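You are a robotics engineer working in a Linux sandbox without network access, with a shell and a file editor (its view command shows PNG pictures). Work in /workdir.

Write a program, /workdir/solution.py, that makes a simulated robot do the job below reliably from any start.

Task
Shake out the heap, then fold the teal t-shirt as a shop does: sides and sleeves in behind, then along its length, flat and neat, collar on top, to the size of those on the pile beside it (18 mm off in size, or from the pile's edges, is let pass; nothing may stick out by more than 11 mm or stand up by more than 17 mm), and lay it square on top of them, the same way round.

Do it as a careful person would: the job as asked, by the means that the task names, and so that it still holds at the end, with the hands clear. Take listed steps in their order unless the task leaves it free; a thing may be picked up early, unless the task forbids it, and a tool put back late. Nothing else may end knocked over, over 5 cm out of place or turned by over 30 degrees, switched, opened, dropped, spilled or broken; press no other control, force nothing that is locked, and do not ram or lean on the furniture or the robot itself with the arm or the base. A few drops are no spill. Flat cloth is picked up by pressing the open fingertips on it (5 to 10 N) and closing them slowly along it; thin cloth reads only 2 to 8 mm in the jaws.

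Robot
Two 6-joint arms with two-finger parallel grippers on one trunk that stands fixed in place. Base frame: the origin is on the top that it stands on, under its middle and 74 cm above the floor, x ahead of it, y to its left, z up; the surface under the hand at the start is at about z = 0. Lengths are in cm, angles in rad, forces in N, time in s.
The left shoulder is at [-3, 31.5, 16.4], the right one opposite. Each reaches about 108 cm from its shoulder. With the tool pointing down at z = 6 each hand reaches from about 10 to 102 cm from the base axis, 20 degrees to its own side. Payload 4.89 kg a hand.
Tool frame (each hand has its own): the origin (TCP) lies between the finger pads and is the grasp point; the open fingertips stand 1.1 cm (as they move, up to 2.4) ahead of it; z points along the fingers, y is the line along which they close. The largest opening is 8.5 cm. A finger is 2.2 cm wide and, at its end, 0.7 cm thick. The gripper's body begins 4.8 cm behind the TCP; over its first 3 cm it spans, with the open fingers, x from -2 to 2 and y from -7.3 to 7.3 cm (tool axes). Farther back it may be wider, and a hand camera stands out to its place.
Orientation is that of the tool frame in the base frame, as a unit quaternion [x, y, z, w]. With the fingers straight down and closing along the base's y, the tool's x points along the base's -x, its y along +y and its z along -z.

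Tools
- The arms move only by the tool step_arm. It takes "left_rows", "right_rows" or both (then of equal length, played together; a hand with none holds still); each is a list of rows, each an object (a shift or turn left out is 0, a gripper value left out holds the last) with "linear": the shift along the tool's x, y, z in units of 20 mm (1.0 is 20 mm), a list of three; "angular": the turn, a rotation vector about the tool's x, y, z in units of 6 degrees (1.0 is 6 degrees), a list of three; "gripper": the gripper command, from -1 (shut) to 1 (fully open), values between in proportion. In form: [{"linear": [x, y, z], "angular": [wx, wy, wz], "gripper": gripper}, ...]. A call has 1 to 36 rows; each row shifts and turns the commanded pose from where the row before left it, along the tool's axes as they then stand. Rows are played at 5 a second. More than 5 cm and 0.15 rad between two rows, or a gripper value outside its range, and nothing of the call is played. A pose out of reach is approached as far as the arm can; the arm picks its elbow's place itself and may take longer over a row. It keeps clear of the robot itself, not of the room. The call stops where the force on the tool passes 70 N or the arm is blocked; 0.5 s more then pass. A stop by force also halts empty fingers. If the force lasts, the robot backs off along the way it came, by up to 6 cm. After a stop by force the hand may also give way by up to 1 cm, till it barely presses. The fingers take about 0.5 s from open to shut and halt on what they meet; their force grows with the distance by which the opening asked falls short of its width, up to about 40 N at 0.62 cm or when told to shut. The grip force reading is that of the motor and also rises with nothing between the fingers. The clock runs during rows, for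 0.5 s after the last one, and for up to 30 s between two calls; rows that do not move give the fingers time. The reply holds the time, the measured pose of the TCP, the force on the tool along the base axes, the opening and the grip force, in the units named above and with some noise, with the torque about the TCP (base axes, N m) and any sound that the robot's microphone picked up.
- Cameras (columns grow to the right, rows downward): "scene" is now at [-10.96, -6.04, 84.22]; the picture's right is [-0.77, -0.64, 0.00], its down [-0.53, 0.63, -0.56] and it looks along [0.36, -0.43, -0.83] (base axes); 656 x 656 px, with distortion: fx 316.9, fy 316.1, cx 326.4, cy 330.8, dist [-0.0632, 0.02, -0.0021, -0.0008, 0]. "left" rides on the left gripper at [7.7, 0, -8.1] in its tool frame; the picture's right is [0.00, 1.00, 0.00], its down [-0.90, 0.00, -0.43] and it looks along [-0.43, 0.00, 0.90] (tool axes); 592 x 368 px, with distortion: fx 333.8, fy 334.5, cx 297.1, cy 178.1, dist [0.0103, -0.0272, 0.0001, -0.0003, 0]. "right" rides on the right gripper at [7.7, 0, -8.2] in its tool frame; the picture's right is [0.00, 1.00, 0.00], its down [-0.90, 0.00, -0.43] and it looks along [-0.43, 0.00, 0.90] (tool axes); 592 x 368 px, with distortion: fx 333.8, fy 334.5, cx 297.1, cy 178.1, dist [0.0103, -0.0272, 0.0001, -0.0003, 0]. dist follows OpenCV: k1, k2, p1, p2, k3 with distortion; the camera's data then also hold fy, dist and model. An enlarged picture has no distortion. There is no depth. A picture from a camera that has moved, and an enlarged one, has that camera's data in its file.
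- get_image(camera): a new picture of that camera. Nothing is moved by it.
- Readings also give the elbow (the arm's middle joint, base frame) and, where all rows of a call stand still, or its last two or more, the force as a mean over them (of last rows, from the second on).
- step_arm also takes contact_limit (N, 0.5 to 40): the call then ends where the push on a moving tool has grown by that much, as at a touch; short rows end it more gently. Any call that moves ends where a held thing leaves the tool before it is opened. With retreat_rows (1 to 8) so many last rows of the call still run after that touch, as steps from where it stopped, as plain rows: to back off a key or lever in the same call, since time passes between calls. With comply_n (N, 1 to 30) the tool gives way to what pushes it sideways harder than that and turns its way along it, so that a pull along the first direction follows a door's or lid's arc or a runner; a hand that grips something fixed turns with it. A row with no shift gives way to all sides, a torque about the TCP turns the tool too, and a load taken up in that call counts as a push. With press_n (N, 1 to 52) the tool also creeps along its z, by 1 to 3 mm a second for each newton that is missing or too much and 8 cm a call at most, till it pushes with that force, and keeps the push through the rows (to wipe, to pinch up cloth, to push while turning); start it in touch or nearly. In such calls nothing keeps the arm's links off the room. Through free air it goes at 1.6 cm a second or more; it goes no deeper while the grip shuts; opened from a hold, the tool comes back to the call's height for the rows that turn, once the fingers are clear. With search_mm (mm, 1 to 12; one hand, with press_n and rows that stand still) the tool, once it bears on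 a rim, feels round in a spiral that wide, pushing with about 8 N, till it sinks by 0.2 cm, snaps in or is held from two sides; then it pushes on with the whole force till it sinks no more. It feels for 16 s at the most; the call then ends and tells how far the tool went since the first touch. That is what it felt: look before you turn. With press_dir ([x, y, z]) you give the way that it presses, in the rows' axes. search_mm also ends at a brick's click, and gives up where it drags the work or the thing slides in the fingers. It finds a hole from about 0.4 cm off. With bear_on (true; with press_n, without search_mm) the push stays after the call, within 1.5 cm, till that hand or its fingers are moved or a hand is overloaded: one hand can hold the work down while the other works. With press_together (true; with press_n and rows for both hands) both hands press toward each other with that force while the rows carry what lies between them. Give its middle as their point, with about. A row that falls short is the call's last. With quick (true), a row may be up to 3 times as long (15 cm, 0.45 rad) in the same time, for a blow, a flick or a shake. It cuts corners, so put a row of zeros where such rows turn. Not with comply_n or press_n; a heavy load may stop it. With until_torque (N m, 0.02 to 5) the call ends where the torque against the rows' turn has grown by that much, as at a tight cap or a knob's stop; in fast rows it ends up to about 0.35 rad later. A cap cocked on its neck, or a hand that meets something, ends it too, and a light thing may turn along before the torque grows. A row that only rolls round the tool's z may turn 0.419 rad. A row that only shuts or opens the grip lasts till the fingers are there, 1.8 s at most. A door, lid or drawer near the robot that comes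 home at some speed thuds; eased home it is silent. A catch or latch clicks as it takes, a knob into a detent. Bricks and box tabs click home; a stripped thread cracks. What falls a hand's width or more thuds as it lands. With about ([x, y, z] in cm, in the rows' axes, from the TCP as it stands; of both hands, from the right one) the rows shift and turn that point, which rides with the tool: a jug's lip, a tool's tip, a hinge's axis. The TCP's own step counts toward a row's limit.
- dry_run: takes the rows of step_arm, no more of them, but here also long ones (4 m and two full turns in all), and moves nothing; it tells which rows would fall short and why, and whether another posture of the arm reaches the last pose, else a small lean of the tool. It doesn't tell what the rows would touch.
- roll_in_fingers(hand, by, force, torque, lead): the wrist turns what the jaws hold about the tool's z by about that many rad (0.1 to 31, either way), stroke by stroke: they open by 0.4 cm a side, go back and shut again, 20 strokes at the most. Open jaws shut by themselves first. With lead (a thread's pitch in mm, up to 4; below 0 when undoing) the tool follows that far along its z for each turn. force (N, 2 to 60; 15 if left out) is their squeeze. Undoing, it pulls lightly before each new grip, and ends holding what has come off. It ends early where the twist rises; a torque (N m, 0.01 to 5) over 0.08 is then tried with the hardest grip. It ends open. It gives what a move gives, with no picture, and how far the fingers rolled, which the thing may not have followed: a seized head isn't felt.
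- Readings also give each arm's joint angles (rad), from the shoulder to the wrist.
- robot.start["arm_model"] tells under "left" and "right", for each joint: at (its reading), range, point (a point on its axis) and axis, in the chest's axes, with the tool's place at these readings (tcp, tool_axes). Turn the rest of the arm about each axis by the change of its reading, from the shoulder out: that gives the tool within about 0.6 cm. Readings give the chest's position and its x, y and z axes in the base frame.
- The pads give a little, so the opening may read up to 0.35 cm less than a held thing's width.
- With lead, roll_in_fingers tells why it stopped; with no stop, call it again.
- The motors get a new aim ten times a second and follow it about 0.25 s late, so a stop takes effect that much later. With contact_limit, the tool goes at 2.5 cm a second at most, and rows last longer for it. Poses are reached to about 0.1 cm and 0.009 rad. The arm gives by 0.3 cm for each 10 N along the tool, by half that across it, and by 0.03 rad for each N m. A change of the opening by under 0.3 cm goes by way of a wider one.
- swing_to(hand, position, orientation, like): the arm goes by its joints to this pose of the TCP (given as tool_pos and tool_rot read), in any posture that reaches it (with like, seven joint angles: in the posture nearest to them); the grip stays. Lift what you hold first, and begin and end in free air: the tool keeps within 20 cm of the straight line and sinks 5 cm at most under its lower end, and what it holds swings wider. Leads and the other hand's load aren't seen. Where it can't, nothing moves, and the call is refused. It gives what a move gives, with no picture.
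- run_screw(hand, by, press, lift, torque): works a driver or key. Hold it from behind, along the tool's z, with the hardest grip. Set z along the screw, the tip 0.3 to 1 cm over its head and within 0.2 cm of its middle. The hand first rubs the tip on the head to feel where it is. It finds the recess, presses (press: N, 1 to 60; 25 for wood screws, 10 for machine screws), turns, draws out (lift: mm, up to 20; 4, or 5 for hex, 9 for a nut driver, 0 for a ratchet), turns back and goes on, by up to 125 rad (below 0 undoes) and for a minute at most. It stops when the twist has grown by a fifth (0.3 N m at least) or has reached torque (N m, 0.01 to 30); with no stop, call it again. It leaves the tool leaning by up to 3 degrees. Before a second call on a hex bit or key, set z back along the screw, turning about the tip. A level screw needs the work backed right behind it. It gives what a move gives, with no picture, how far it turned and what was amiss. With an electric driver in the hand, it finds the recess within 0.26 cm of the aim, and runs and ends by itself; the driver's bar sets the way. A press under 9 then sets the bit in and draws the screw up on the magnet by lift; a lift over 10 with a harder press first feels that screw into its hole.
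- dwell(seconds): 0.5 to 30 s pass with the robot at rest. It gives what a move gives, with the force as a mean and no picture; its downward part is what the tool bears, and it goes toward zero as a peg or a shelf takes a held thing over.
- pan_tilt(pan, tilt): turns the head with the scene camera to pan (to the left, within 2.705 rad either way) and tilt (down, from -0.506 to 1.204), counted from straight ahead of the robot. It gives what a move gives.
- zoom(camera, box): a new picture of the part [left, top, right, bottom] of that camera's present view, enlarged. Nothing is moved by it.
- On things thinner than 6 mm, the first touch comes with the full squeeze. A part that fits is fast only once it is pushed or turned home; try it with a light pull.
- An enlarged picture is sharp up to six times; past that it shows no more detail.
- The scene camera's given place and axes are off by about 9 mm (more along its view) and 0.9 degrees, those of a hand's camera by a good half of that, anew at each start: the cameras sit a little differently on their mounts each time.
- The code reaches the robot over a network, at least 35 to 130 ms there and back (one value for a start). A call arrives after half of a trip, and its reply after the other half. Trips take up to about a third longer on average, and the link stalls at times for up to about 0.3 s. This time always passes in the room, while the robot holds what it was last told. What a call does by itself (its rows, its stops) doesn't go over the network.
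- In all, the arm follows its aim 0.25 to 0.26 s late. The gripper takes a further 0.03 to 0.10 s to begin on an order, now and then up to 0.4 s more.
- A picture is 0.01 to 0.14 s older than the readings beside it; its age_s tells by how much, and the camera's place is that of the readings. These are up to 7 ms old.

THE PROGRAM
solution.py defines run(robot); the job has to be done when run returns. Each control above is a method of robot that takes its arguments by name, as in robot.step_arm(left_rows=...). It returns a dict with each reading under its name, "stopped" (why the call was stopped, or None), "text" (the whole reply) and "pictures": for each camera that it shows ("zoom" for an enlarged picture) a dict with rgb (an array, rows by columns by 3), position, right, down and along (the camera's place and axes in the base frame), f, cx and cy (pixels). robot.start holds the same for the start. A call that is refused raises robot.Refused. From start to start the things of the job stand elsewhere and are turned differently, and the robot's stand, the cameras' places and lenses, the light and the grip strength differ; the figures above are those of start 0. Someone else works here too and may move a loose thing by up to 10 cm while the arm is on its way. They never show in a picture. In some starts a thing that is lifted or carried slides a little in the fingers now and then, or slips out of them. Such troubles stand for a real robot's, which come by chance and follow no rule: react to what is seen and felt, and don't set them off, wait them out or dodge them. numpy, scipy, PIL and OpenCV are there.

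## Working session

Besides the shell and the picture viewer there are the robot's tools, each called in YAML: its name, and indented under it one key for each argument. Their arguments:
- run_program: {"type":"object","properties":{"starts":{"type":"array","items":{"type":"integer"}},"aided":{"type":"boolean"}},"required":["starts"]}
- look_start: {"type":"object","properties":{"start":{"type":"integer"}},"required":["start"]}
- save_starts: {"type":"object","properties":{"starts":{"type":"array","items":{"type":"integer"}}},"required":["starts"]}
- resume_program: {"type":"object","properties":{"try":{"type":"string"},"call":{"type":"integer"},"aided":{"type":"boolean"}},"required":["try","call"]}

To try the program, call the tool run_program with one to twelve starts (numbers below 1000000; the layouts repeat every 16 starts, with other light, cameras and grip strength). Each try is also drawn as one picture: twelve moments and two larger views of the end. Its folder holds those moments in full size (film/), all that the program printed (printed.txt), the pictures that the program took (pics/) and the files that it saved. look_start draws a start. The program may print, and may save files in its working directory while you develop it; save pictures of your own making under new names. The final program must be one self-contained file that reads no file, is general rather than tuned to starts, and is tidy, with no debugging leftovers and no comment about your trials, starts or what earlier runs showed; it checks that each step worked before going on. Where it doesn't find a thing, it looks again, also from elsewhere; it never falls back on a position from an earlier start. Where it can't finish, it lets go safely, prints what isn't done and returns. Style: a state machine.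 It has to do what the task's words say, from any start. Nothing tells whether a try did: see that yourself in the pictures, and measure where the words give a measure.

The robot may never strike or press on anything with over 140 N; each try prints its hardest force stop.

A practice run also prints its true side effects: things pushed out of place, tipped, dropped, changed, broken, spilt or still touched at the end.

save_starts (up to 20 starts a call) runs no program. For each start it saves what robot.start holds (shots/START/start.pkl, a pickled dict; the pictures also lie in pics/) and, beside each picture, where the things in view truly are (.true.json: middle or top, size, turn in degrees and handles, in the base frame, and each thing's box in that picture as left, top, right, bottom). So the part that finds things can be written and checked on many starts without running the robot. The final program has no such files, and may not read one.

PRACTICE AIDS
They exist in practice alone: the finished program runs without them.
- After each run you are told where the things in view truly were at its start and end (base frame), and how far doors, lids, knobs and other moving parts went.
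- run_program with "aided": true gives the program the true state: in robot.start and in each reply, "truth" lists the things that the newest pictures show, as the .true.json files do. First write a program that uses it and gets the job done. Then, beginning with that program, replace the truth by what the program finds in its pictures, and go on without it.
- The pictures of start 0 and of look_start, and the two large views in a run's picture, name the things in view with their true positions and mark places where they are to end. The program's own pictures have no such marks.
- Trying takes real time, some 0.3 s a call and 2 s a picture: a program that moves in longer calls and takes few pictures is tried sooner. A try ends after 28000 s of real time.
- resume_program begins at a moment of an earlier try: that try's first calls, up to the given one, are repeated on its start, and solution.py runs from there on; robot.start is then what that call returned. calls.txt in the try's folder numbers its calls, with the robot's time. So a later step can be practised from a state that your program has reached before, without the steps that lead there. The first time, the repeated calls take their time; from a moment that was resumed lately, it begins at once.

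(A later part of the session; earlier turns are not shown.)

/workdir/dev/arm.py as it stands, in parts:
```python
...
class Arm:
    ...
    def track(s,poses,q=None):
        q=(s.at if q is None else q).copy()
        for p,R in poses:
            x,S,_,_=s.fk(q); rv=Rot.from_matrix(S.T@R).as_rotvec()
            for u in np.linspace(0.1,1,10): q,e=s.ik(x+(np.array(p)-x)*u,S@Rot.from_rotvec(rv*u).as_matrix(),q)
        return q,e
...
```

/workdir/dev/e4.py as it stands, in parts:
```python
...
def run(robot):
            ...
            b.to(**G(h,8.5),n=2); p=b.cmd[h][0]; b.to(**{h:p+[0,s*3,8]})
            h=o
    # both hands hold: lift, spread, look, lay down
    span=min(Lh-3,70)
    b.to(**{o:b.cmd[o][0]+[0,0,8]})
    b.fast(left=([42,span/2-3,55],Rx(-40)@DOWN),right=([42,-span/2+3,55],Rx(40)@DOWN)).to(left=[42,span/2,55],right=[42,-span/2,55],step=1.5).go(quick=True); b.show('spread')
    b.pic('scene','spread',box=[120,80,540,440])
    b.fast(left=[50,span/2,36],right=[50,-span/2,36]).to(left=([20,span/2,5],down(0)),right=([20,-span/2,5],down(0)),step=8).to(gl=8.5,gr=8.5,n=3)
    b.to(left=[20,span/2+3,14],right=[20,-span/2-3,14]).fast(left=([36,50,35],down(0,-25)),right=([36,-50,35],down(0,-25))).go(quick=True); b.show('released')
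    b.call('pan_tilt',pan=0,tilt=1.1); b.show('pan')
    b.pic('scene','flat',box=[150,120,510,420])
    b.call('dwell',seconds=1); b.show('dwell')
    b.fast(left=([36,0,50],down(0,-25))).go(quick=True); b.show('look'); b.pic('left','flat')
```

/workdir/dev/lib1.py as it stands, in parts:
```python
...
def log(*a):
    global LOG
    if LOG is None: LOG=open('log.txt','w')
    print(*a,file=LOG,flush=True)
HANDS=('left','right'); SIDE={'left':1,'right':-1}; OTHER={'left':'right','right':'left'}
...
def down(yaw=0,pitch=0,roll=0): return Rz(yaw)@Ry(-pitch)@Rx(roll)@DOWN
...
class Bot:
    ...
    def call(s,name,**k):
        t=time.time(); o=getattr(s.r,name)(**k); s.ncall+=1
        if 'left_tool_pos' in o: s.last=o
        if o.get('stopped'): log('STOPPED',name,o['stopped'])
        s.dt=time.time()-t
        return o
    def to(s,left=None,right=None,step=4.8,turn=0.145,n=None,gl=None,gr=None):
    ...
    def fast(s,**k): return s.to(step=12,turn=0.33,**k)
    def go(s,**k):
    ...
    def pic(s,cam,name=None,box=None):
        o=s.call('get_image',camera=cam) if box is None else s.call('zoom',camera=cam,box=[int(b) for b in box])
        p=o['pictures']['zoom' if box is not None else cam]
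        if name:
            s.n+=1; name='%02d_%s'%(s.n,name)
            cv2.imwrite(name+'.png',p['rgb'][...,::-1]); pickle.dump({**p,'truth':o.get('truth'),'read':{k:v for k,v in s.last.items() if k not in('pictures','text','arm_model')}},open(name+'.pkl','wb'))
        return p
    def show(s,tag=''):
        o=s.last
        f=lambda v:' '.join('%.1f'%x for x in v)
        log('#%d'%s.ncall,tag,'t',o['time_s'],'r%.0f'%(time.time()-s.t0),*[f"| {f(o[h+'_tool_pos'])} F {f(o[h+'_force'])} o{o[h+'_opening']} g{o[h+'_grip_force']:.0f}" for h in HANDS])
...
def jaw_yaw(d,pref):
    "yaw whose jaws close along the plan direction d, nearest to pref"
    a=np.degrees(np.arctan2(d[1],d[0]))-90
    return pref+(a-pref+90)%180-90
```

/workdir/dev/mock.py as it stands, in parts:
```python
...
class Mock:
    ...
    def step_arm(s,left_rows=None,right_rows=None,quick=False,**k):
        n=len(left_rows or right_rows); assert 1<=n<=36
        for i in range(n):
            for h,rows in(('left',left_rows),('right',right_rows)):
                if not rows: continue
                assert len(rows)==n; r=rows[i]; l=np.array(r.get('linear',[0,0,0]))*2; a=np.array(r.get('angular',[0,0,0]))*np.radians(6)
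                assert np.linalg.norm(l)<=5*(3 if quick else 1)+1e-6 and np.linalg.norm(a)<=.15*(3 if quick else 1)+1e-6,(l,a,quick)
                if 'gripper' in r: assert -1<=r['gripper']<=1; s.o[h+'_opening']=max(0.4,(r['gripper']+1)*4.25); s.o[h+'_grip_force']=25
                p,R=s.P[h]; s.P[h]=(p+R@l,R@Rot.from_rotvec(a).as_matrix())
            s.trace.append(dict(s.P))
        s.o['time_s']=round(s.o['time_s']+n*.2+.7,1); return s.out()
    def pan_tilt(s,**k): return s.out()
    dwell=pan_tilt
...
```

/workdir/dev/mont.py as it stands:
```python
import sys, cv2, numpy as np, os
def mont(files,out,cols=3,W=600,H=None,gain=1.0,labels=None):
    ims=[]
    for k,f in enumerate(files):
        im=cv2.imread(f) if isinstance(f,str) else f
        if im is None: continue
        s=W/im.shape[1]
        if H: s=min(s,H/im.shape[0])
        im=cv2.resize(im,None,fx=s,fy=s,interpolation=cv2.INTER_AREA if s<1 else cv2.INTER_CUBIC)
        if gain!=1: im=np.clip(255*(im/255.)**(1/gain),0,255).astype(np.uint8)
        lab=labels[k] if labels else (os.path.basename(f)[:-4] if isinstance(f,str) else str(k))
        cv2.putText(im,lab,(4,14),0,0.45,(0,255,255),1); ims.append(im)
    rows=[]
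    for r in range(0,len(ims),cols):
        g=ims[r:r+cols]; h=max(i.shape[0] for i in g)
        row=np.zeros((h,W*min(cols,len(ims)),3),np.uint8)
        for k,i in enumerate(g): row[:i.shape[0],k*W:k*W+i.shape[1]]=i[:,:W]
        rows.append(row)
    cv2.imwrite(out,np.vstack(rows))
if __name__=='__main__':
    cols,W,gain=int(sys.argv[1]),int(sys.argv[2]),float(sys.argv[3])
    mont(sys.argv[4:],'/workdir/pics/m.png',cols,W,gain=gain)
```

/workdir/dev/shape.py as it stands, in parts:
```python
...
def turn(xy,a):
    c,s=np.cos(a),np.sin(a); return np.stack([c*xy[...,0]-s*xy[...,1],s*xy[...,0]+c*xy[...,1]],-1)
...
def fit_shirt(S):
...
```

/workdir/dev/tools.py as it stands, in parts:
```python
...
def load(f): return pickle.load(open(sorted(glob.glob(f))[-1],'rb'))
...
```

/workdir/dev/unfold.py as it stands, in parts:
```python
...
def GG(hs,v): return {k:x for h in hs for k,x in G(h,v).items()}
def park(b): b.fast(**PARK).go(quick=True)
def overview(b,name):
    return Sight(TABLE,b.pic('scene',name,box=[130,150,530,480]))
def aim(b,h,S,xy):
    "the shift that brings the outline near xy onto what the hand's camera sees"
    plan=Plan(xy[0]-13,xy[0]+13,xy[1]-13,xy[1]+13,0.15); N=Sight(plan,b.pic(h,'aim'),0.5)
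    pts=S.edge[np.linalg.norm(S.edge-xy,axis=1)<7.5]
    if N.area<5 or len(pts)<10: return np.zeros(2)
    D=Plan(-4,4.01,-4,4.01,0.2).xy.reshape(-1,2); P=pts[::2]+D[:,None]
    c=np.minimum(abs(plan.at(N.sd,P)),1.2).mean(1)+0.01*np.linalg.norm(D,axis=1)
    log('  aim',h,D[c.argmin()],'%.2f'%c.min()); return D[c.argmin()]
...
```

```bash
cd /workdir; cat > dev/fold.py <<'E'
TIP=2.4
def tool(xy,z,yaw,lean=np.zeros(2)):
    "pose with the shut fingertips at xy, z; the body leans toward lean by its length in degrees"
    R=Rot.from_rotvec(np.radians([-lean[1],lean[0],0])).as_matrix()@down(yaw)
    return np.r_[xy,z]-TIP*R[:,2],R
def edge_pinch(b,spots,S,e=2.5,gap=1.0,force=7,z=0.3):
    "spots: hand -> (edge point, outward direction, yaw); gives the edge points as the hands saw them"
    b.fast(**{h:([*xy,16],down(a)) for h,(xy,o,a) in spots.items()},**GG(spots,8.5)).go(quick=True)
    at={h:xy+aim(b,h,S,xy) for h,(xy,o,a) in spots.items()}; w=e+gap
    mid={h:at[h]+(w/2-e)*spots[h][1] for h in spots}
    b.to(**{h:[*mid[h],6] for h in spots},**GG(spots,w)).to(**{h:[*mid[h],z+TIP] for h in spots},step=2).go(); b.show('above')
    b.to(**{h:(None,None) for h in spots},n=2)
    b.to(**{h:[*(at[h]-(e-0.2)*spots[h][1]),z+TIP] for h in spots},**GG(spots,(w,0.4)),n=5).to(**GG(spots,0),n=1).go(press_n=force); b.show('pinched')
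    weak=[h for h in spots if b.last[h+'_grip_force']<18]
    if weak:
        b.to(**{h:b.cmd[h][0]+[0,0,0.3] for h in spots},**GG(weak,0.9)).to(**GG(weak,0),n=1).go(); b.show('regrip')
    return at
def arc(b,spots,start,end,lean,z1=0.9,n=12):
    for k in range(1,n+1):
        s=k/n; T={}
        for h,(xy,o,a) in spots.items():
            r=np.linalg.norm(end[h]-start[h])/2
            T[h]=tool(start[h]+(end[h]-start[h])*(0.5*s+0.25*(1-np.cos(np.pi*s))),0.3+(z1-0.3)*s+0.85*r*np.sin(np.pi*s),a,-o*lean*s)
        b.to(**T,step=15,turn=0.45)
def release(b,spots,lean,comb=3.5,w=3.0):
    hs=list(spots); f={h:np.r_[-spots[h][1],0] for h in hs}
    if lean>0:
        b.to(**GG(hs,1.6),n=1).to(**{h:b.cmd[h][0]+2.5*f[h]+[0,0,0.7] for h in hs},**GG(hs,w),n=2)
    else:
        b.to(**{h:b.cmd[h][0]+w/2*f[h] for h in hs},**GG(hs,(0.4,w)),n=3).to(n=1).to(**{h:b.cmd[h][0]+comb*f[h] for h in hs},n=3)
    b.to(**{h:b.cmd[h][0]+[0,0,9] for h in hs})
def frame(q):
    v=turn(np.array([0,1.]),q[2]); return q[:2],np.array([v[1],-v[0]]),v
def reach(S,c,d,t,at):
    "the outline point farthest along d in the lane at offset at along t"
    P=S.outline[abs((S.outline-c)@t-at)<1.1]; return c+t*at+d*((P-c)@d).max()
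def side_fold(b,S,q,h,lean,e):
    c,U,V=frame(q); out=U*np.sign(U[1])*SIDE[h]
    vs=((S.outline-c)@V)[((S.outline-c)@(out+0.3*V)).argmax()]-1.8
    P=sorted([reach(S,c,out,V,-19),reach(S,c,out,V,vs)],key=lambda p:p[0])
    spots={h:(P[0],out,jaw_yaw(out,SIDE[h]*180)),OTHER[h]:(P[1],out,jaw_yaw(out,0))}; log(spots)
    at=edge_pinch(b,spots,S,e); b.pic(h,'held')
    start={k:at[k]-e*out for k in at}; end={k:start[k]-2*out*((spots[k][0]-c)@out-e-10.9) for k in at}
    arc(b,spots,start,end,lean); b.go(quick=True); b.show('over'); b.pic(h,'over'); b.pic(OTHER[h],'over')
    release(b,spots,lean); b.go(); b.pic(h,'released')
    b.fast(**{k:b.cmd[k][0]*[1,1,0]+[8,SIDE[k]*8,30] for k in HANDS}); park(b); b.show('parked')
def fine(b,name): return b.pic('scene',name,box=[220,200,440,440])
def length_fold(b,S,q,e,lean=0):
    c,U,V=frame(q); L=U*np.sign(U[1]); top=((S.outline-c)@V).max()
    spots={h:(reach(S,c,-V,L,SIDE[h]*8.3),-V,jaw_yaw(V,-SIDE[h]*90)) for h in HANDS}; log(spots)
    at=edge_pinch(b,spots,S,e,z=0.6); b.pic('left','held')
    start={k:at[k]+e*V for k in at}; end={k:start[k]+V*(top-1.5-(spots[k][0]-c)@V-2*e) for k in at}
    arc(b,spots,start,end,lean,1.3,14); b.go(quick=True); b.show('over'); b.pic('left','over'); fine(b,'over')
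    release(b,spots,lean); b.go(); b.pic('left','released'); park(b); b.show('parked')
def carry(b,S,q,pile,e=3.0):
    c,U,V=frame(q); h='right'; L=np.ptp(S.outline@V)
    xy=reach(S,c,-V,U,0); yaw=jaw_yaw(V,-90); spots={h:(xy,-V,yaw)}
    edge_pinch(b,spots,S,e,z=1.0); b.pic(h,'held'); p=xy+e*V
    for k in range(1,9):
        s=k/8; b.to(**{h:tool(p+V*(L-e)*0.8*s,1+(L-e+6)*s,yaw)})
    b.go(); b.show('hang'); b.pic('scene','hang',box=[200,150,460,440])
    pc,pa=np.array(pile['centre'][:2]),np.radians(pile['yaw']+90); D=np.array([np.cos(pa),np.sin(pa)]); yaw=jaw_yaw(D,90)
    b.to(**{h:tool([42,-30],L+6,0)},step=8,turn=0.3).to(**{h:tool(pc+D*12,L+6,yaw)},step=8,turn=0.3).to(n=3).go(quick=True); b.show('there')
    b.call('pan_tilt',pan=-1.1,tilt=0.9); b.pic('scene','there',box=[200,180,460,440])
    for k in range(0,11):
        s=k/10; b.to(**{h:tool(pc+D*(12-(24-e)*s),4.1+1.2+(L-e-1.5)*np.sqrt(1-s)*(1-s)**0.3,yaw)})
    b.go(); b.show('laid'); b.pic('scene','laid',box=[200,180,460,440]); b.pic(h,'laid')
    release(b,{h:(None,D,yaw)},0); b.go()
    b.fast(**{h:([*pc+[6,0],36],down(0,-25))}).go(quick=True); return b.pic(h,'end')
E
cat > dev/e6.py <<'E'
def run(robot):
    b=Bot(robot)
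    b.fast(right=([22,-66,32],down(0,-25))).go(quick=True); o=b.call('get_image',camera='right'); pile=[t for t in o['truth'] if 'orange' in t['name']][0]; log(pile); park(b)
    S=overview(b,'flat'); q=fit_shirt(S)[0][1]; log(q)
    side_fold(b,S,q,'right',35,2.5); fine(b,'side1'); S=overview(b,'side1')
    side_fold(b,S,q,'left',0,2.5); fine(b,'side2'); S=overview(b,'side2')
    length_fold(b,S,q,2.5); fine(b,'len'); S=overview(b,'len')
    carry(b,S,q,pile); log(b.call('get_image',camera='right')['truth'])
E
cat dev/lib1.py dev/shape.py dev/unfold.py dev/fold.py dev/e6.py > solution.py
cat > dev/m6.py <<'E'
import os; os.makedirs('/tmp/mk',exist_ok=True); os.chdir('/tmp/mk')
exec(open('/workdir/dev/mock.py').read()); exec(open('/workdir/solution.py').read())
ld=lambda f:pickle.load(open('/workdir/runs/007_start13/'+f+'.pkl','rb'))
ov=ld('21_over'); st=dict(ov['read']); 
M=Mock(st,lambda cam,box: ov if cam=='scene' else ld('22_aim'))
M.o['truth']=[{'name':'orange','centre':[20,-65,3],'yaw':-90}]
run(M); print(open('log.txt').read())
exec(open('/workdir/dev/arm.py').read())
for A in (L,Rr):
    q=A.at.copy(); worst=0
    for i,T in enumerate(M.trace):
        q,e=A.track([T[A.h]],q)
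        if e>0.3: print(A.h,i,T[A.h][0],q,e)
E
python3 dev/m6.py
```

```text
{'name': 'orange', 'centre': [20, -65, 3], 'yaw': -90}
[ 31.51   1.4    4.72  -1.42 -17.41]
{'right': (array([ 12.72, -16.51]), array([ 0.01, -1.  ]), np.float64(-179.34831099490668)), 'left': (array([ 43.2 , -23.01]), array([ 0.01, -1.  ]), np.float64(0.6516890050933171))}
  aim right [ 0.  -0.4] 0.09
  aim left [-4.   3.8] 1.01
#8 above t 137.0 r1 | 39.2 -18.5 2.7 F -0.5 0.1 0.1 o3.5 g25 | 12.7 -16.2 2.7 F -0.1 0.0 0.4 o3.5 g25
#9 pinched t 139.3 r1 | 39.2 -16.9 2.7 F -0.5 0.1 0.1 o0.4 g25 | 12.7 -14.6 2.7 F -0.1 0.0 0.4 o0.4 g25
#11 over t 142.4 r1 | 38.9 7.0 2.9 F -0.5 0.1 0.1 o0.4 g25 | 12.6 -4.4 2.9 F -0.1 0.0 0.4 o0.4 g25
#16 parked t 147.2 r1 | 44.0 40.0 42.0 F -0.5 0.1 0.1 o3.0 g25 | 44.0 -40.0 42.0 F -0.1 0.0 0.4 o3.0 g25
{'left': (array([12.32, 18.51]), array([-0.01,  1.  ]), np.float64(180.65168900509332)), 'right': (array([45.2 , 23.25]), array([-0.01,  1.  ]), np.float64(0.6516890050933029))}
  aim left [0. 0.] 1.20
  aim right [0. 0.] 1.20
#22 above t 151.6 r2 | 12.3 17.8 2.7 F -0.5 0.1 0.1 o3.5 g25 | 45.2 22.5 2.7 F -0.1 0.0 0.4 o3.5 g25
#23 pinched t 153.9 r2 | 12.3 16.2 2.7 F -0.5 0.1 0.1 o0.4 g25 | 45.2 20.9 2.7 F -0.1 0.0 0.4 o0.4 g25
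#25 over t 157.0 r2 | 12.4 8.2 3.3 F -0.5 0.1 0.1 o0.4 g25 | 45.4 4.2 3.3 F -0.1 0.0 0.4 o0.4 g25
#30 parked t 162.6 r2 | 44.0 40.0 42.0 F -0.5 0.1 0.1 o3.0 g25 | 44.0 -40.0 42.0 F -0.1 0.0 0.4 o3.0 g25
{'left': (array([7.99, 9.44]), array([-1.  , -0.01]), np.float64(-89.3483109949067)), 'right': (array([ 7.74, -7.17]), array([-1.  , -0.01]), np.float64(90.65168900509332))}
  aim left [ 0. -4.] 0.71
  aim right [ 0.  -0.2] 0.07
#36 above t 166.0 r2 | 8.7 5.4 3.0 F -0.5 0.1 0.1 o3.5 g25 | 8.5 -7.4 3.0 F -0.1 0.0 0.4 o3.5 g25
#37 pinched t 168.3 r2 | 10.3 5.5 3.0 F -0.5 0.1 0.1 o0.4 g25 | 10.0 -7.3 3.0 F -0.1 0.0 0.4 o0.4 g25
#39 over t 171.8 r2 | 52.7 6.0 3.7 F -0.5 0.1 0.1 o0.4 g25 | 52.9 -6.9 3.7 F -0.1 0.0 0.4 o0.4 g25
#44 parked t 176.0 r2 | 44.0 40.0 42.0 F -0.5 0.1 0.1 o3.0 g25 | 44.0 -40.0 42.0 F -0.1 0.0 0.4 o3.0 g25
  aim right [ 0. -4.] 0.15
#49 above t 179.4 r2 | 44.0 40.0 42.0 F -0.5 0.1 0.1 o3.0 g25 | 10.5 -2.8 3.4 F -0.1 0.0 0.4 o4.0 g25
#50 pinched t 181.7 r2 | 44.0 40.0 42.0 F -0.5 0.1 0.1 o3.0 g25 | 12.3 -2.8 3.4 F -0.1 0.0 0.4 o0.4 g25
#52 hang t 185.6 r3 | 44.0 40.0 42.0 F -0.5 0.1 0.1 o3.0 g25 | 49.5 1.6 55.6 F -0.1 0.0 0.4 o0.4 g25
#54 there t 189.3 r3 | 44.0 40.0 42.0 F -0.5 0.1 0.1 o3.0 g25 | 32.0 -65.0 57.6 F -0.1 0.0 0.4 o0.4 g25
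#57 laid t 193.2 r3 | 44.0 40.0 42.0 F -0.5 0.1 0.1 o3.0 g25 | 11.0 -65.0 7.7 F -0.1 0.0 0.4 o0.4 g25
[{'name': 'orange', 'centre': [20, -65, 3], 'yaw': -90}]

right 14 [ 15.84 -18.86  18.6 ] [ 0.6  -0.7   2.43  1.72  1.57  3.05] 10.930083637687945
right 15 [ 12.72 -16.51  16.  ] [ 0.77 -0.64  2.48  1.84  1.57  3.05] 25.36314743406335
right 16 [ 12.71 -16.4   12.67] [ 0.77 -0.59  2.55  1.96  1.57  3.05] 25.47718846619304
right 17 [ 12.71 -16.28   9.33] [ 0.78 -0.52  2.62  2.1   1.57  3.05] 25.59018149881682
right 18 [ 12.71 -16.16   6.  ] [ 0.78 -0.42  2.68  2.27  1.57  3.05] 25.702141077958938
right 19 [ 12.71 -16.16   4.35] [ 0.78 -0.36  2.71  2.36  1.57  3.05] 25.702141077959418
right 20 [ 12.71 -16.16   2.7 ] [ 0.78 -0.29  2.74  2.46  1.57  3.05] 25.702141077959528
right 21 [ 12.71 -16.16   2.7 ] [ 0.78 -0.29  2.74  2.46  1.57  3.05] 25.70214107795954
right 22 [ 12.71 -16.16   2.7 ] [ 0.78 -0.29  2.74  2.46  1.57  3.05] 25.70214107795954
right 23 [ 12.7  -15.85   2.7 ] [ 0.79 -0.27  2.73  2.46  1.57  3.05] 25.99110618870444
right 24 [ 12.7  -15.54   2.7 ] [ 0.8  -0.26  2.73  2.47  1.57  3.05] 26.273168246224007
right 25 [ 12.7  -15.23   2.7 ] [ 0.81 -0.25  2.72  2.47  1.57  3.05] 26.54857499911248
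right 26 [ 12.69 -14.92   2.7 ] [ 0.82 -0.23  2.71  2.48  1.57  3.05] 26.81756221781162
right 27 [ 12.69 -14.61   2.7 ] [ 0.83 -0.22  2.7   2.48  1.57  3.05] 27.080354432052566
right 28 [ 12.69 -14.61   2.7 ] [ 0.83 -0.22  2.7   2.48  1.57  3.05] 27.080354432054953
right 29 [ 12.68 -13.86   3.69] [ 0.88 -0.21  2.64  2.4   1.6   3.05] 28.648354604464757
right 30 [ 12.67 -13.17   4.61] [ 0.92 -0.18  2.58  2.31  1.63  3.05] 30.015611625402205
right 31 [ 12.66 -12.34   5.41] [ 0.96 -0.15  2.51  2.24  1.66  3.05] 31.331139461495763
right 32 [ 12.65 -11.42   6.02] [ 1.   -0.11  2.45  2.17  1.68  3.05] 32.58055090267985
right 33 [ 12.64 -10.42   6.4 ] [ 1.04 -0.06  2.39  2.11  1.7   3.05] 33.75330037534153
right 34 [12.63 -9.39  6.54] [ 1.07 -0.01  2.33  2.05  1.72  3.05] 34.84322910079146
right 35 [12.62 -8.36  6.43] [1.09 0.05 2.27 2.   1.73 3.05] 35.848393188384144
right 36 [12.61 -7.37  6.07] [1.12 0.11 2.21 1.96 1.75 3.05] 36.770468796133414
right 37 [12.6  -6.46  5.49] [1.14 0.17 2.16 1.92 1.76 3.05] 37.613982938167716
right 38 [12.59 -5.65  4.72] [1.16 0.23 2.12 1.88 1.77 3.05] 38.3855417773907
right 39 [12.58 -4.97  3.83] [1.17 0.29 2.07 1.84 1.78 3.05] 39.09315109427883
right 40 [12.57 -4.44  2.87] [1.18 0.35 2.03 1.81 1.79 3.05] 39.74566275939721
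right 41 [12.57 -4.44  2.87] [1.18 0.35 2.03 1.81 1.79 3.05] 39.74566337543878
right 42 [12.56 -3.19  3.22] [1.19 0.36 1.99 1.78 1.79 3.05] 39.99241148513881
right 43 [12.54 -1.94  3.57] [1.2  0.38 1.95 1.76 1.78 3.05] 40.22711315927367
right 44 [12.54 -1.94  8.07] [1.2  0.31 1.91 1.64 1.78 3.05] 40.22711316869751
right 45 [12.54 -1.94 12.57] [1.2  0.25 1.85 1.53 1.78 3.05] 40.227113169061816
right 46 [16.54 -5.94 21.28] [1.1  0.08 1.81 1.34 1.84 3.05] 37.5105411864249
right 47 [20.54 -9.94 30.  ] [ 0.98 -0.04  1.71  1.15  1.9   3.05] 34.41068182555092
right 48 [ 22.89 -12.94  31.2 ] [ 0.94 -0.12  1.77  1.21  1.99  3.05] 23.44160961302468
right 49 [ 25.23 -15.95  32.4 ] [ 0.87 -0.23  1.85  1.3   2.06  3.05] 11.208482531931917
right 216 [ 19.4  -65.    29.18] [-1.57 -0.66  2.14  1.48  1.57 -3.05] 2.5739547228295176
right 217 [ 18.35 -65.    26.97] [-1.61 -0.68  2.21  1.53  1.57 -3.05] 3.94135381303315
right 218 [ 17.3  -65.    24.76] [-1.66 -0.7   2.27  1.57  1.57 -3.05] 5.339705383864744
right 219 [ 16.25 -65.    22.4 ] [-1.71 -0.71  2.33  1.62  1.57 -3.05] 6.765059881613087
right 220 [ 15.2  -65.    20.04] [-1.76 -0.72  2.4   1.67  1.57 -3.05] 8.212735190365075
right 221 [ 14.15 -65.    17.41] [-1.81 -0.72  2.46  1.74  1.57 -3.05] 9.67734199593006
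right 222 [ 13.1  -65.    14.79] [-1.86 -0.72  2.53  1.81  1.57 -3.05] 11.152844864396936
right 223 [ 12.05 -65.    11.24] [-1.9  -0.69  2.62  1.93  1.57 -3.05] 12.63266170280098
right 224 [ 11.  -65.    7.7] [-1.95 -0.62  2.7   2.08  1.57 -3.05] 14.109801102393433
right 225 [ 10.5 -65.    7.7] [-1.98 -0.63  2.7   2.07  1.57 -3.05] 14.810166354007224
right 226 [ 10.  -65.    7.7] [-2.   -0.64  2.7   2.07  1.57 -3.05] 15.507497320066625
right 227 [  9.5 -65.    7.7] [-2.02 -0.64  2.7   2.07  1.57 -3.05] 16.2010084828817
right 228 [  9.5 -65.    7.7] [-2.02 -0.64  2.7   2.07  1.57 -3.05] 16.201008482881555
right 229 [  8.34 -65.     7.7 ] [-2.08 -0.65  2.71  2.06  1.57 -3.05] 17.800004859446013
right 230 [  7.17 -65.     7.7 ] [-2.13 -0.65  2.71  2.06  1.57 -3.05] 19.364475547323547
right 231 [  6.  -65.    7.7] [-2.18 -0.65  2.71  2.06  1.57 -3.05] 20.885632312868953
right 232 [  6.  -65.   12.2] [-2.18 -0.74  2.61  1.87  1.57 -3.05] 20.885632312868893
right 233 [  6.  -65.   16.7] [-2.18 -0.78  2.5   1.72  1.57 -3.05] 20.88563231286891
right 234 [ 10.   -65.    20.56] [-1.94 -0.82  2.43  1.69  1.62 -3.05] 4.567895657208883
```

```bash
cd /workdir; python3 - <<'E'
s=open('dev/fold.py').read()
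s=s.replace("jaw_yaw(out,SIDE[h]*180)),OTHER","jaw_yaw(out,-SIDE[h]*180)),OTHER")
s=s.replace("""    b.fast(**{h:([*xy,16],down(a)) for h,(xy,o,a) in spots.items()},**GG(spots,8.5)).go(quick=True)
""","""    b.fast(**{h:((b.cmd[h][0]+[*xy,24])/2,down(a/2)) for h,(xy,o,a) in spots.items()})
    b.fast(**{h:([*xy,16],down(a)) for h,(xy,o,a) in spots.items()},**GG(spots,8.5)).go(quick=True)
""")
s=s.replace("b.fast(**{k:b.cmd[k][0]*[1,1,0]+[8,SIDE[k]*8,30] for k in HANDS}); park(b)","b.fast(**{k:(b.cmd[k][0]*[1,1,0]+[0 if k!=h else 8,SIDE[k]*14,30],down(spots[k][2]/2)) for k in HANDS}); park(b)")
s=s.replace("yaw=jaw_yaw(V,-90); spots","yaw=jaw_yaw(V,90); spots").replace("yaw=jaw_yaw(D,90)","yaw=jaw_yaw(D,-90)")
open('dev/fold.py','w').write(s)
E
cat dev/lib1.py dev/shape.py dev/unfold.py dev/fold.py dev/e6.py > solution.py; python3 dev/m6.py | tail -12
```

```text
#36 above t 165.6 r2 | 8.7 5.4 3.0 F -0.5 0.1 0.1 o3.5 g25 | 8.5 -7.4 3.0 F -0.1 0.0 0.4 o3.5 g25
#37 pinched t 167.9 r2 | 10.3 5.5 3.0 F -0.5 0.1 0.1 o0.4 g25 | 10.0 -7.3 3.0 F -0.1 0.0 0.4 o0.4 g25
#39 over t 171.4 r2 | 52.7 6.0 3.7 F -0.5 0.1 0.1 o0.4 g25 | 52.9 -6.9 3.7 F -0.1 0.0 0.4 o0.4 g25
#44 parked t 175.6 r3 | 44.0 40.0 42.0 F -0.5 0.1 0.1 o3.0 g25 | 44.0 -40.0 42.0 F -0.1 0.0 0.4 o3.0 g25
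  aim right [ 0. -4.] 0.15
#49 above t 179.2 r3 | 44.0 40.0 42.0 F -0.5 0.1 0.1 o3.0 g25 | 10.5 -2.8 3.4 F -0.1 0.0 0.4 o4.0 g25
#50 pinched t 181.5 r3 | 44.0 40.0 42.0 F -0.5 0.1 0.1 o3.0 g25 | 12.3 -2.8 3.4 F -0.1 0.0 0.4 o0.4 g25
#52 hang t 185.4 r3 | 44.0 40.0 42.0 F -0.5 0.1 0.1 o3.0 g25 | 49.5 1.6 55.6 F -0.1 0.0 0.4 o0.4 g25
#54 there t 189.1 r3 | 44.0 40.0 42.0 F -0.5 0.1 0.1 o3.0 g25 | 32.0 -65.0 57.6 F -0.1 0.0 0.4 o0.4 g25
#57 laid t 193.0 r3 | 44.0 40.0 42.0 F -0.5 0.1 0.1 o3.0 g25 | 11.0 -65.0 7.7 F -0.1 0.0 0.4 o0.4 g25
[{'name': 'orange', 'centre': [20, -65, 3], 'yaw': -90}]
```

resume_program:
  try: "007_start13"
  call: 61
  aided: true

```text
start 13: the program ran to its end; ended at 230 s after 66 calls; force stops 0; side effects: none; picture: runs/008_start13/film.png
truly, at the start (base frame, cm): teal t-shirt middle [37.4, -28.4, 3.5]
truly, at the end (base frame, cm): teal t-shirt middle [23.2, -60.0, 6.3]; folded orange t-shirt middle [17.6, -60.3, 3.1], turned -82.0 degrees; folded grey t-shirt middle [19.0, -60.4, 1.0], turned -85.0 degrees
```

```bash
cd /workdir; cut -c1-200 runs/008_start13/log.txt; ls runs/008_start13/*.png | tr '\n' ' '; cd runs/008_start13; python3 ../../dev/mont.py 3 640 1.3 01_flat.png *_side1.png *_side2.png *_len.png
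```

```text
{'name': 'folded orange t-shirt', 'centre': [17.6, -60.3, 3.1], 'size': [21.5, 24.4, 2.1], 'yaw': -82.0, 'tilt': 0, 'foot_top_z': [2.1, 4.1]}
[ 32.47   2.62   4.78  -1.38 -15.42]
{'right': (array([ 14.72, -16.77]), array([ 0.07, -1.  ]), np.float64(183.8151082167737)), 'left': (array([ 46.7 , -22.57]), array([ 0.07, -1.  ]), np.float64(3.8151082167736945))}
  aim right [ 0.  -0.4] 0.09
  aim left [-0.4 -0.4] 0.08
#8 above t 138.8 r25 | 46.5 -22.1 2.5 F -0.2 -1.5 1.6 o3.54 g0 | 14.8 -16.2 2.7 F -0.8 -0.2 -0.2 o3.52 g0
#9 pinched t 145.8 r90 | 46.5 -20.7 2.6 F 1.1 -0.7 6.1 o0.28 g5 | 14.7 -14.5 2.6 F -3.1 -0.6 15.3 o0.3 g4
#10 regrip t 151.7 r154 | 46.5 -20.7 2.6 F 1.0 0.5 2.6 o0.23 g12 | 14.7 -14.6 2.7 F -0.3 -0.5 0.8 o0.24 g31
#12 over t 154.8 r195 | 44.4 6.3 2.7 F -0.9 -0.2 -0.6 o0.23 g13 | 13.8 -3.8 2.7 F -0.7 -2.2 7.2 o0.24 g31
#17 parked t 160.4 r240 | 43.9 39.8 42.1 F -1.0 0.1 -0.1 o2.98 g0 | 43.8 -39.9 41.9 F 0.2 0.2 -0.3 o2.97 g0
{'left': (array([12.39, 18.24]), array([-0.07,  1.  ]), np.float64(-176.1848917832263)), 'right': (array([45.7 , 25.46]), array([-0.07,  1.  ]), np.float64(3.8151082167736803))}
  aim left [-0.4  0. ] 0.10
  aim right [-0.6 -0.8] 0.10
#23 above t 165.2 r256 | 12.1 17.6 2.6 F -0.3 1.2 3.6 o3.51 g0 | 45.2 23.7 2.7 F 1.0 0.0 6.2 o3.56 g0
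#24 pinched t 172.2 r327 | 12.2 16.1 2.7 F 0.0 1.7 7.4 o0.28 g6 | 45.3 22.3 2.8 F 0.4 1.5 7.7 o0.42 g7
#25 regrip t 178.2 r391 | 12.1 16.1 2.8 F 0.3 0.2 0.7 o0.25 g12 | 45.4 22.2 2.8 F 0.2 -0.2 3.9 o0.37 g21
#27 over t 181.2 r421 | 12.5 8.7 3.2 F 0.7 -0.1 1.7 o0.25 g12 | 46.3 5.1 3.2 F -0.2 2.7 4.2 o0.37 g21
#32 parked t 186.4 r456 | 43.8 39.8 42.2 F -0.2 -0.4 -1.4 o2.97 g0 | 43.6 -40.0 41.9 F -0.2 -0.4 0.0 o3.03 g0
{'left': (array([8.43, 9.33]), array([-1.  , -0.07]), np.float64(-86.18489178322632)), 'right': (array([ 9.2 , -7.25]), array([-1.  , -0.07]), np.float64(93.8151082167737))}
  aim left [-0.2 -0.4] 0.08
  aim right [-0.2 -0.4] 0.09
#38 above t 190.8 r469 | 8.8 9.0 2.9 F -0.5 -0.3 -0.1 o3.51 g0 | 9.7 -7.6 2.7 F -1.1 0.0 6.1 o3.5 g0
#39 pinched t 197.8 r529 | 10.4 9.1 2.6 F 0.7 0.3 6.9 o0.19 g10 | 11.2 -7.5 2.8 F -2.0 1.1 6.9 o0.3 g6
#40 regrip t 199.3 r543 | 10.4 9.1 2.7 F 0.3 -0.6 1.3 o0.15 g31 | 11.2 -7.6 2.9 F 0.1 0.5 1.2 o0.24 g31
#42 over t 203.5 r597 | 51.7 11.9 3.6 F -0.9 -0.2 0.0 o0.15 g30 | 52.9 -4.8 3.6 F -0.4 -0.5 1.8 o0.24 g31
#47 parked t 208.5 r646 | 43.8 39.7 42.0 F -0.1 0.0 0.8 o2.95 g0 | 43.7 -39.9 42.1 F -0.5 -0.6 -0.4 o3.05 g0
  aim right [-0.6 -1. ] 0.08
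#52 above t 212.3 r660 | 43.8 39.7 42.0 F -0.1 0.5 0.2 o2.95 g0 | 32.6 1.5 3.2 F 0.6 -0.5 -0.2 o4.02 g0
#53 pinched t 214.9 r687 | 43.8 39.7 42.0 F -0.4 0.6 0.4 o2.95 g0 | 34.4 1.7 2.8 F -1.5 0.7 5.7 o0.38 g31
#55 hang t 217.4 r717 | 43.8 39.7 42.0 F -0.2 -0.7 -1.0 o2.95 g0 | 52.5 3.9 31.3 F -0.1 -0.2 -0.8 o0.38 g31
#57 there t 220.9 r748 | 43.9 39.7 42.0 F -0.3 0.2 0.3 o2.95 g0 | 29.3 -58.4 33.0 F 0.5 -0.6 -0.3 o0.34 g31
  resync right err 5.0 ["right hand out of reach, approached as far as the arm can: row 11 (row 11: the arm would meet the robot's body; short by 1.5 cm and 0.0 rad)"]
#60 laid t 225.5 r784 | 43.9 39.7 42.0 F 0.8 -0.2 -0.4 o2.95 g0 | 11.6 -61.0 11.8 F 0.2 -0.1 -0.2 o0.34 g31
[{'name': 'teal t-shirt', 'centre': [23.2, -60.0, 6.3], 'corners': [[33.4, -52.8, 3.0], [13.0, -52.1, 5.0], [16.0, -69.4, 5.6], [36.2, -65.8, 5.3]], 'top_z': 9.9}, {'name': 'folded orange t-shirt', 'c
runs/008_start13/01_flat.png runs/008_start13/02_aim.png runs/008_start13/03_aim.png runs/008_start13/04_held.png runs/008_start13/05_over.png runs/008_start13/06_over.png runs/008_start13/07_released.png runs/008_start13/08_side1.png runs/008_start13/09_side1.png runs/008_start13/10_aim.png runs/008_start13/11_aim.png runs/008_start13/12_held.png runs/008_start13/13_over.png runs/008_start13/14_over.png runs/008_start13/15_released.png runs/008_start13/16_side2.png runs/008_start13/17_side2.png runs/008_start13/18_aim.png runs/008_start13/19_aim.png runs/008_start13/20_held.png runs/008_start13/21_over.png runs/008_start13/22_over.png runs/008_start13/23_released.png runs/008_start13/24_len.png runs/008_start13/25_len.png runs/008_start13/26_aim.png runs/008_start13/27_held.png runs/008_start13/28_hang.png runs/008_start13/29_there.png runs/008_start13/30_laid.png runs/008_start13/31_laid.png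 runs/008_start13/32_end.png runs/008_start13/film.png 
```

View /workdir/runs/008_start13/film.png

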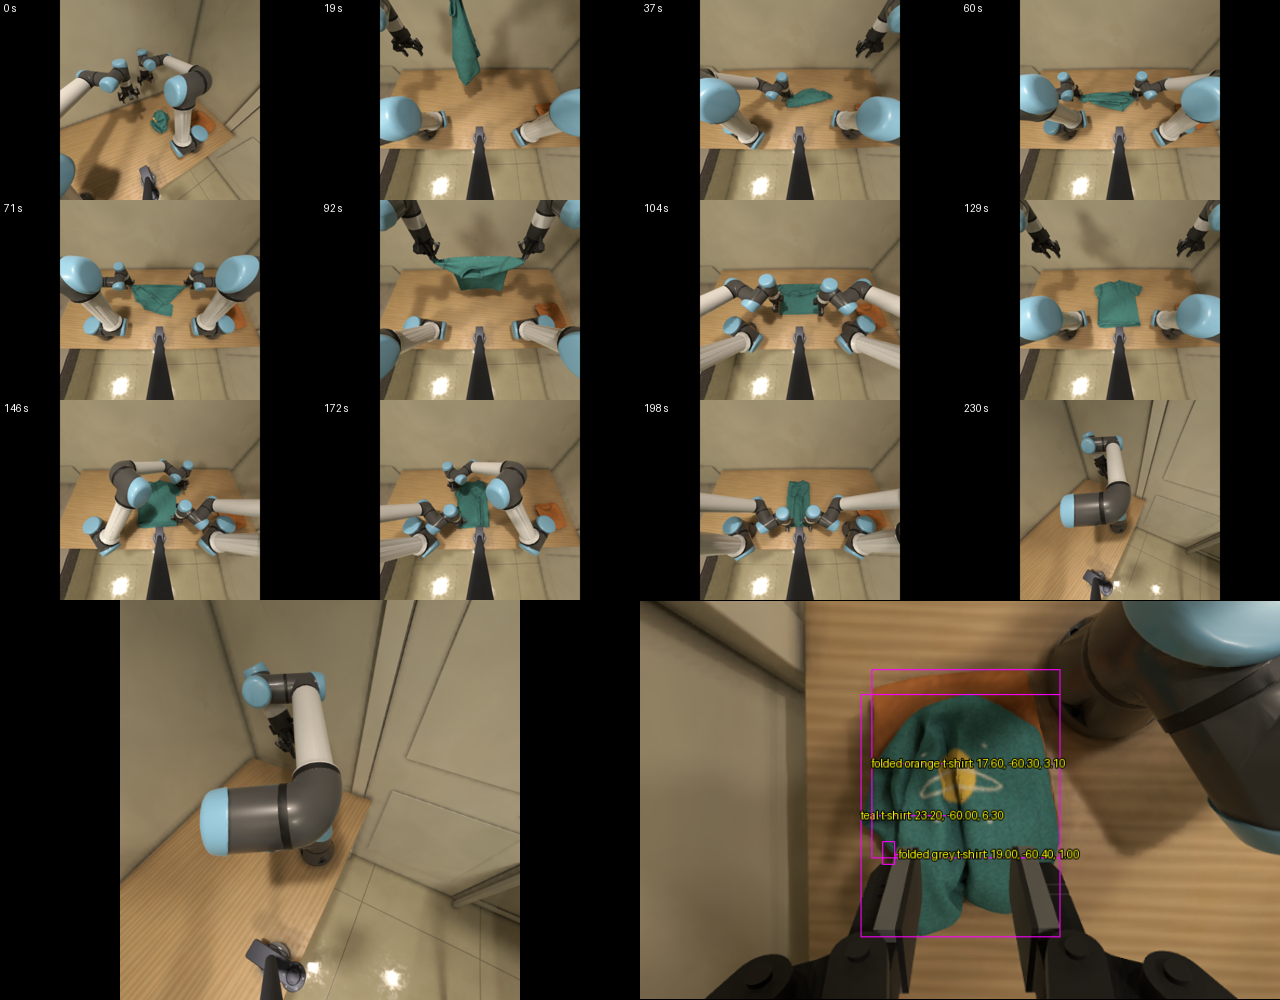

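```bash
cd /workdir/runs/008_start13; python3 ../../dev/mont.py 3 640 1.3 08_side1.png 16_side2.png 24_len.png 28_hang.png 29_there.png 30_laid.png; cp ../../pics/m.png ../../pics/m1.png; python3 ../../dev/mont.py 4 490 1.3 04_held.png 05_over.png 06_over.png 07_released.png 12_held.png 13_over.png 14_over.png 15_released.png 20_held.png 21_over.png 23_released.png 26_aim.png 27_held.png 31_laid.png 32_end.png
```

```text
(no output)
```

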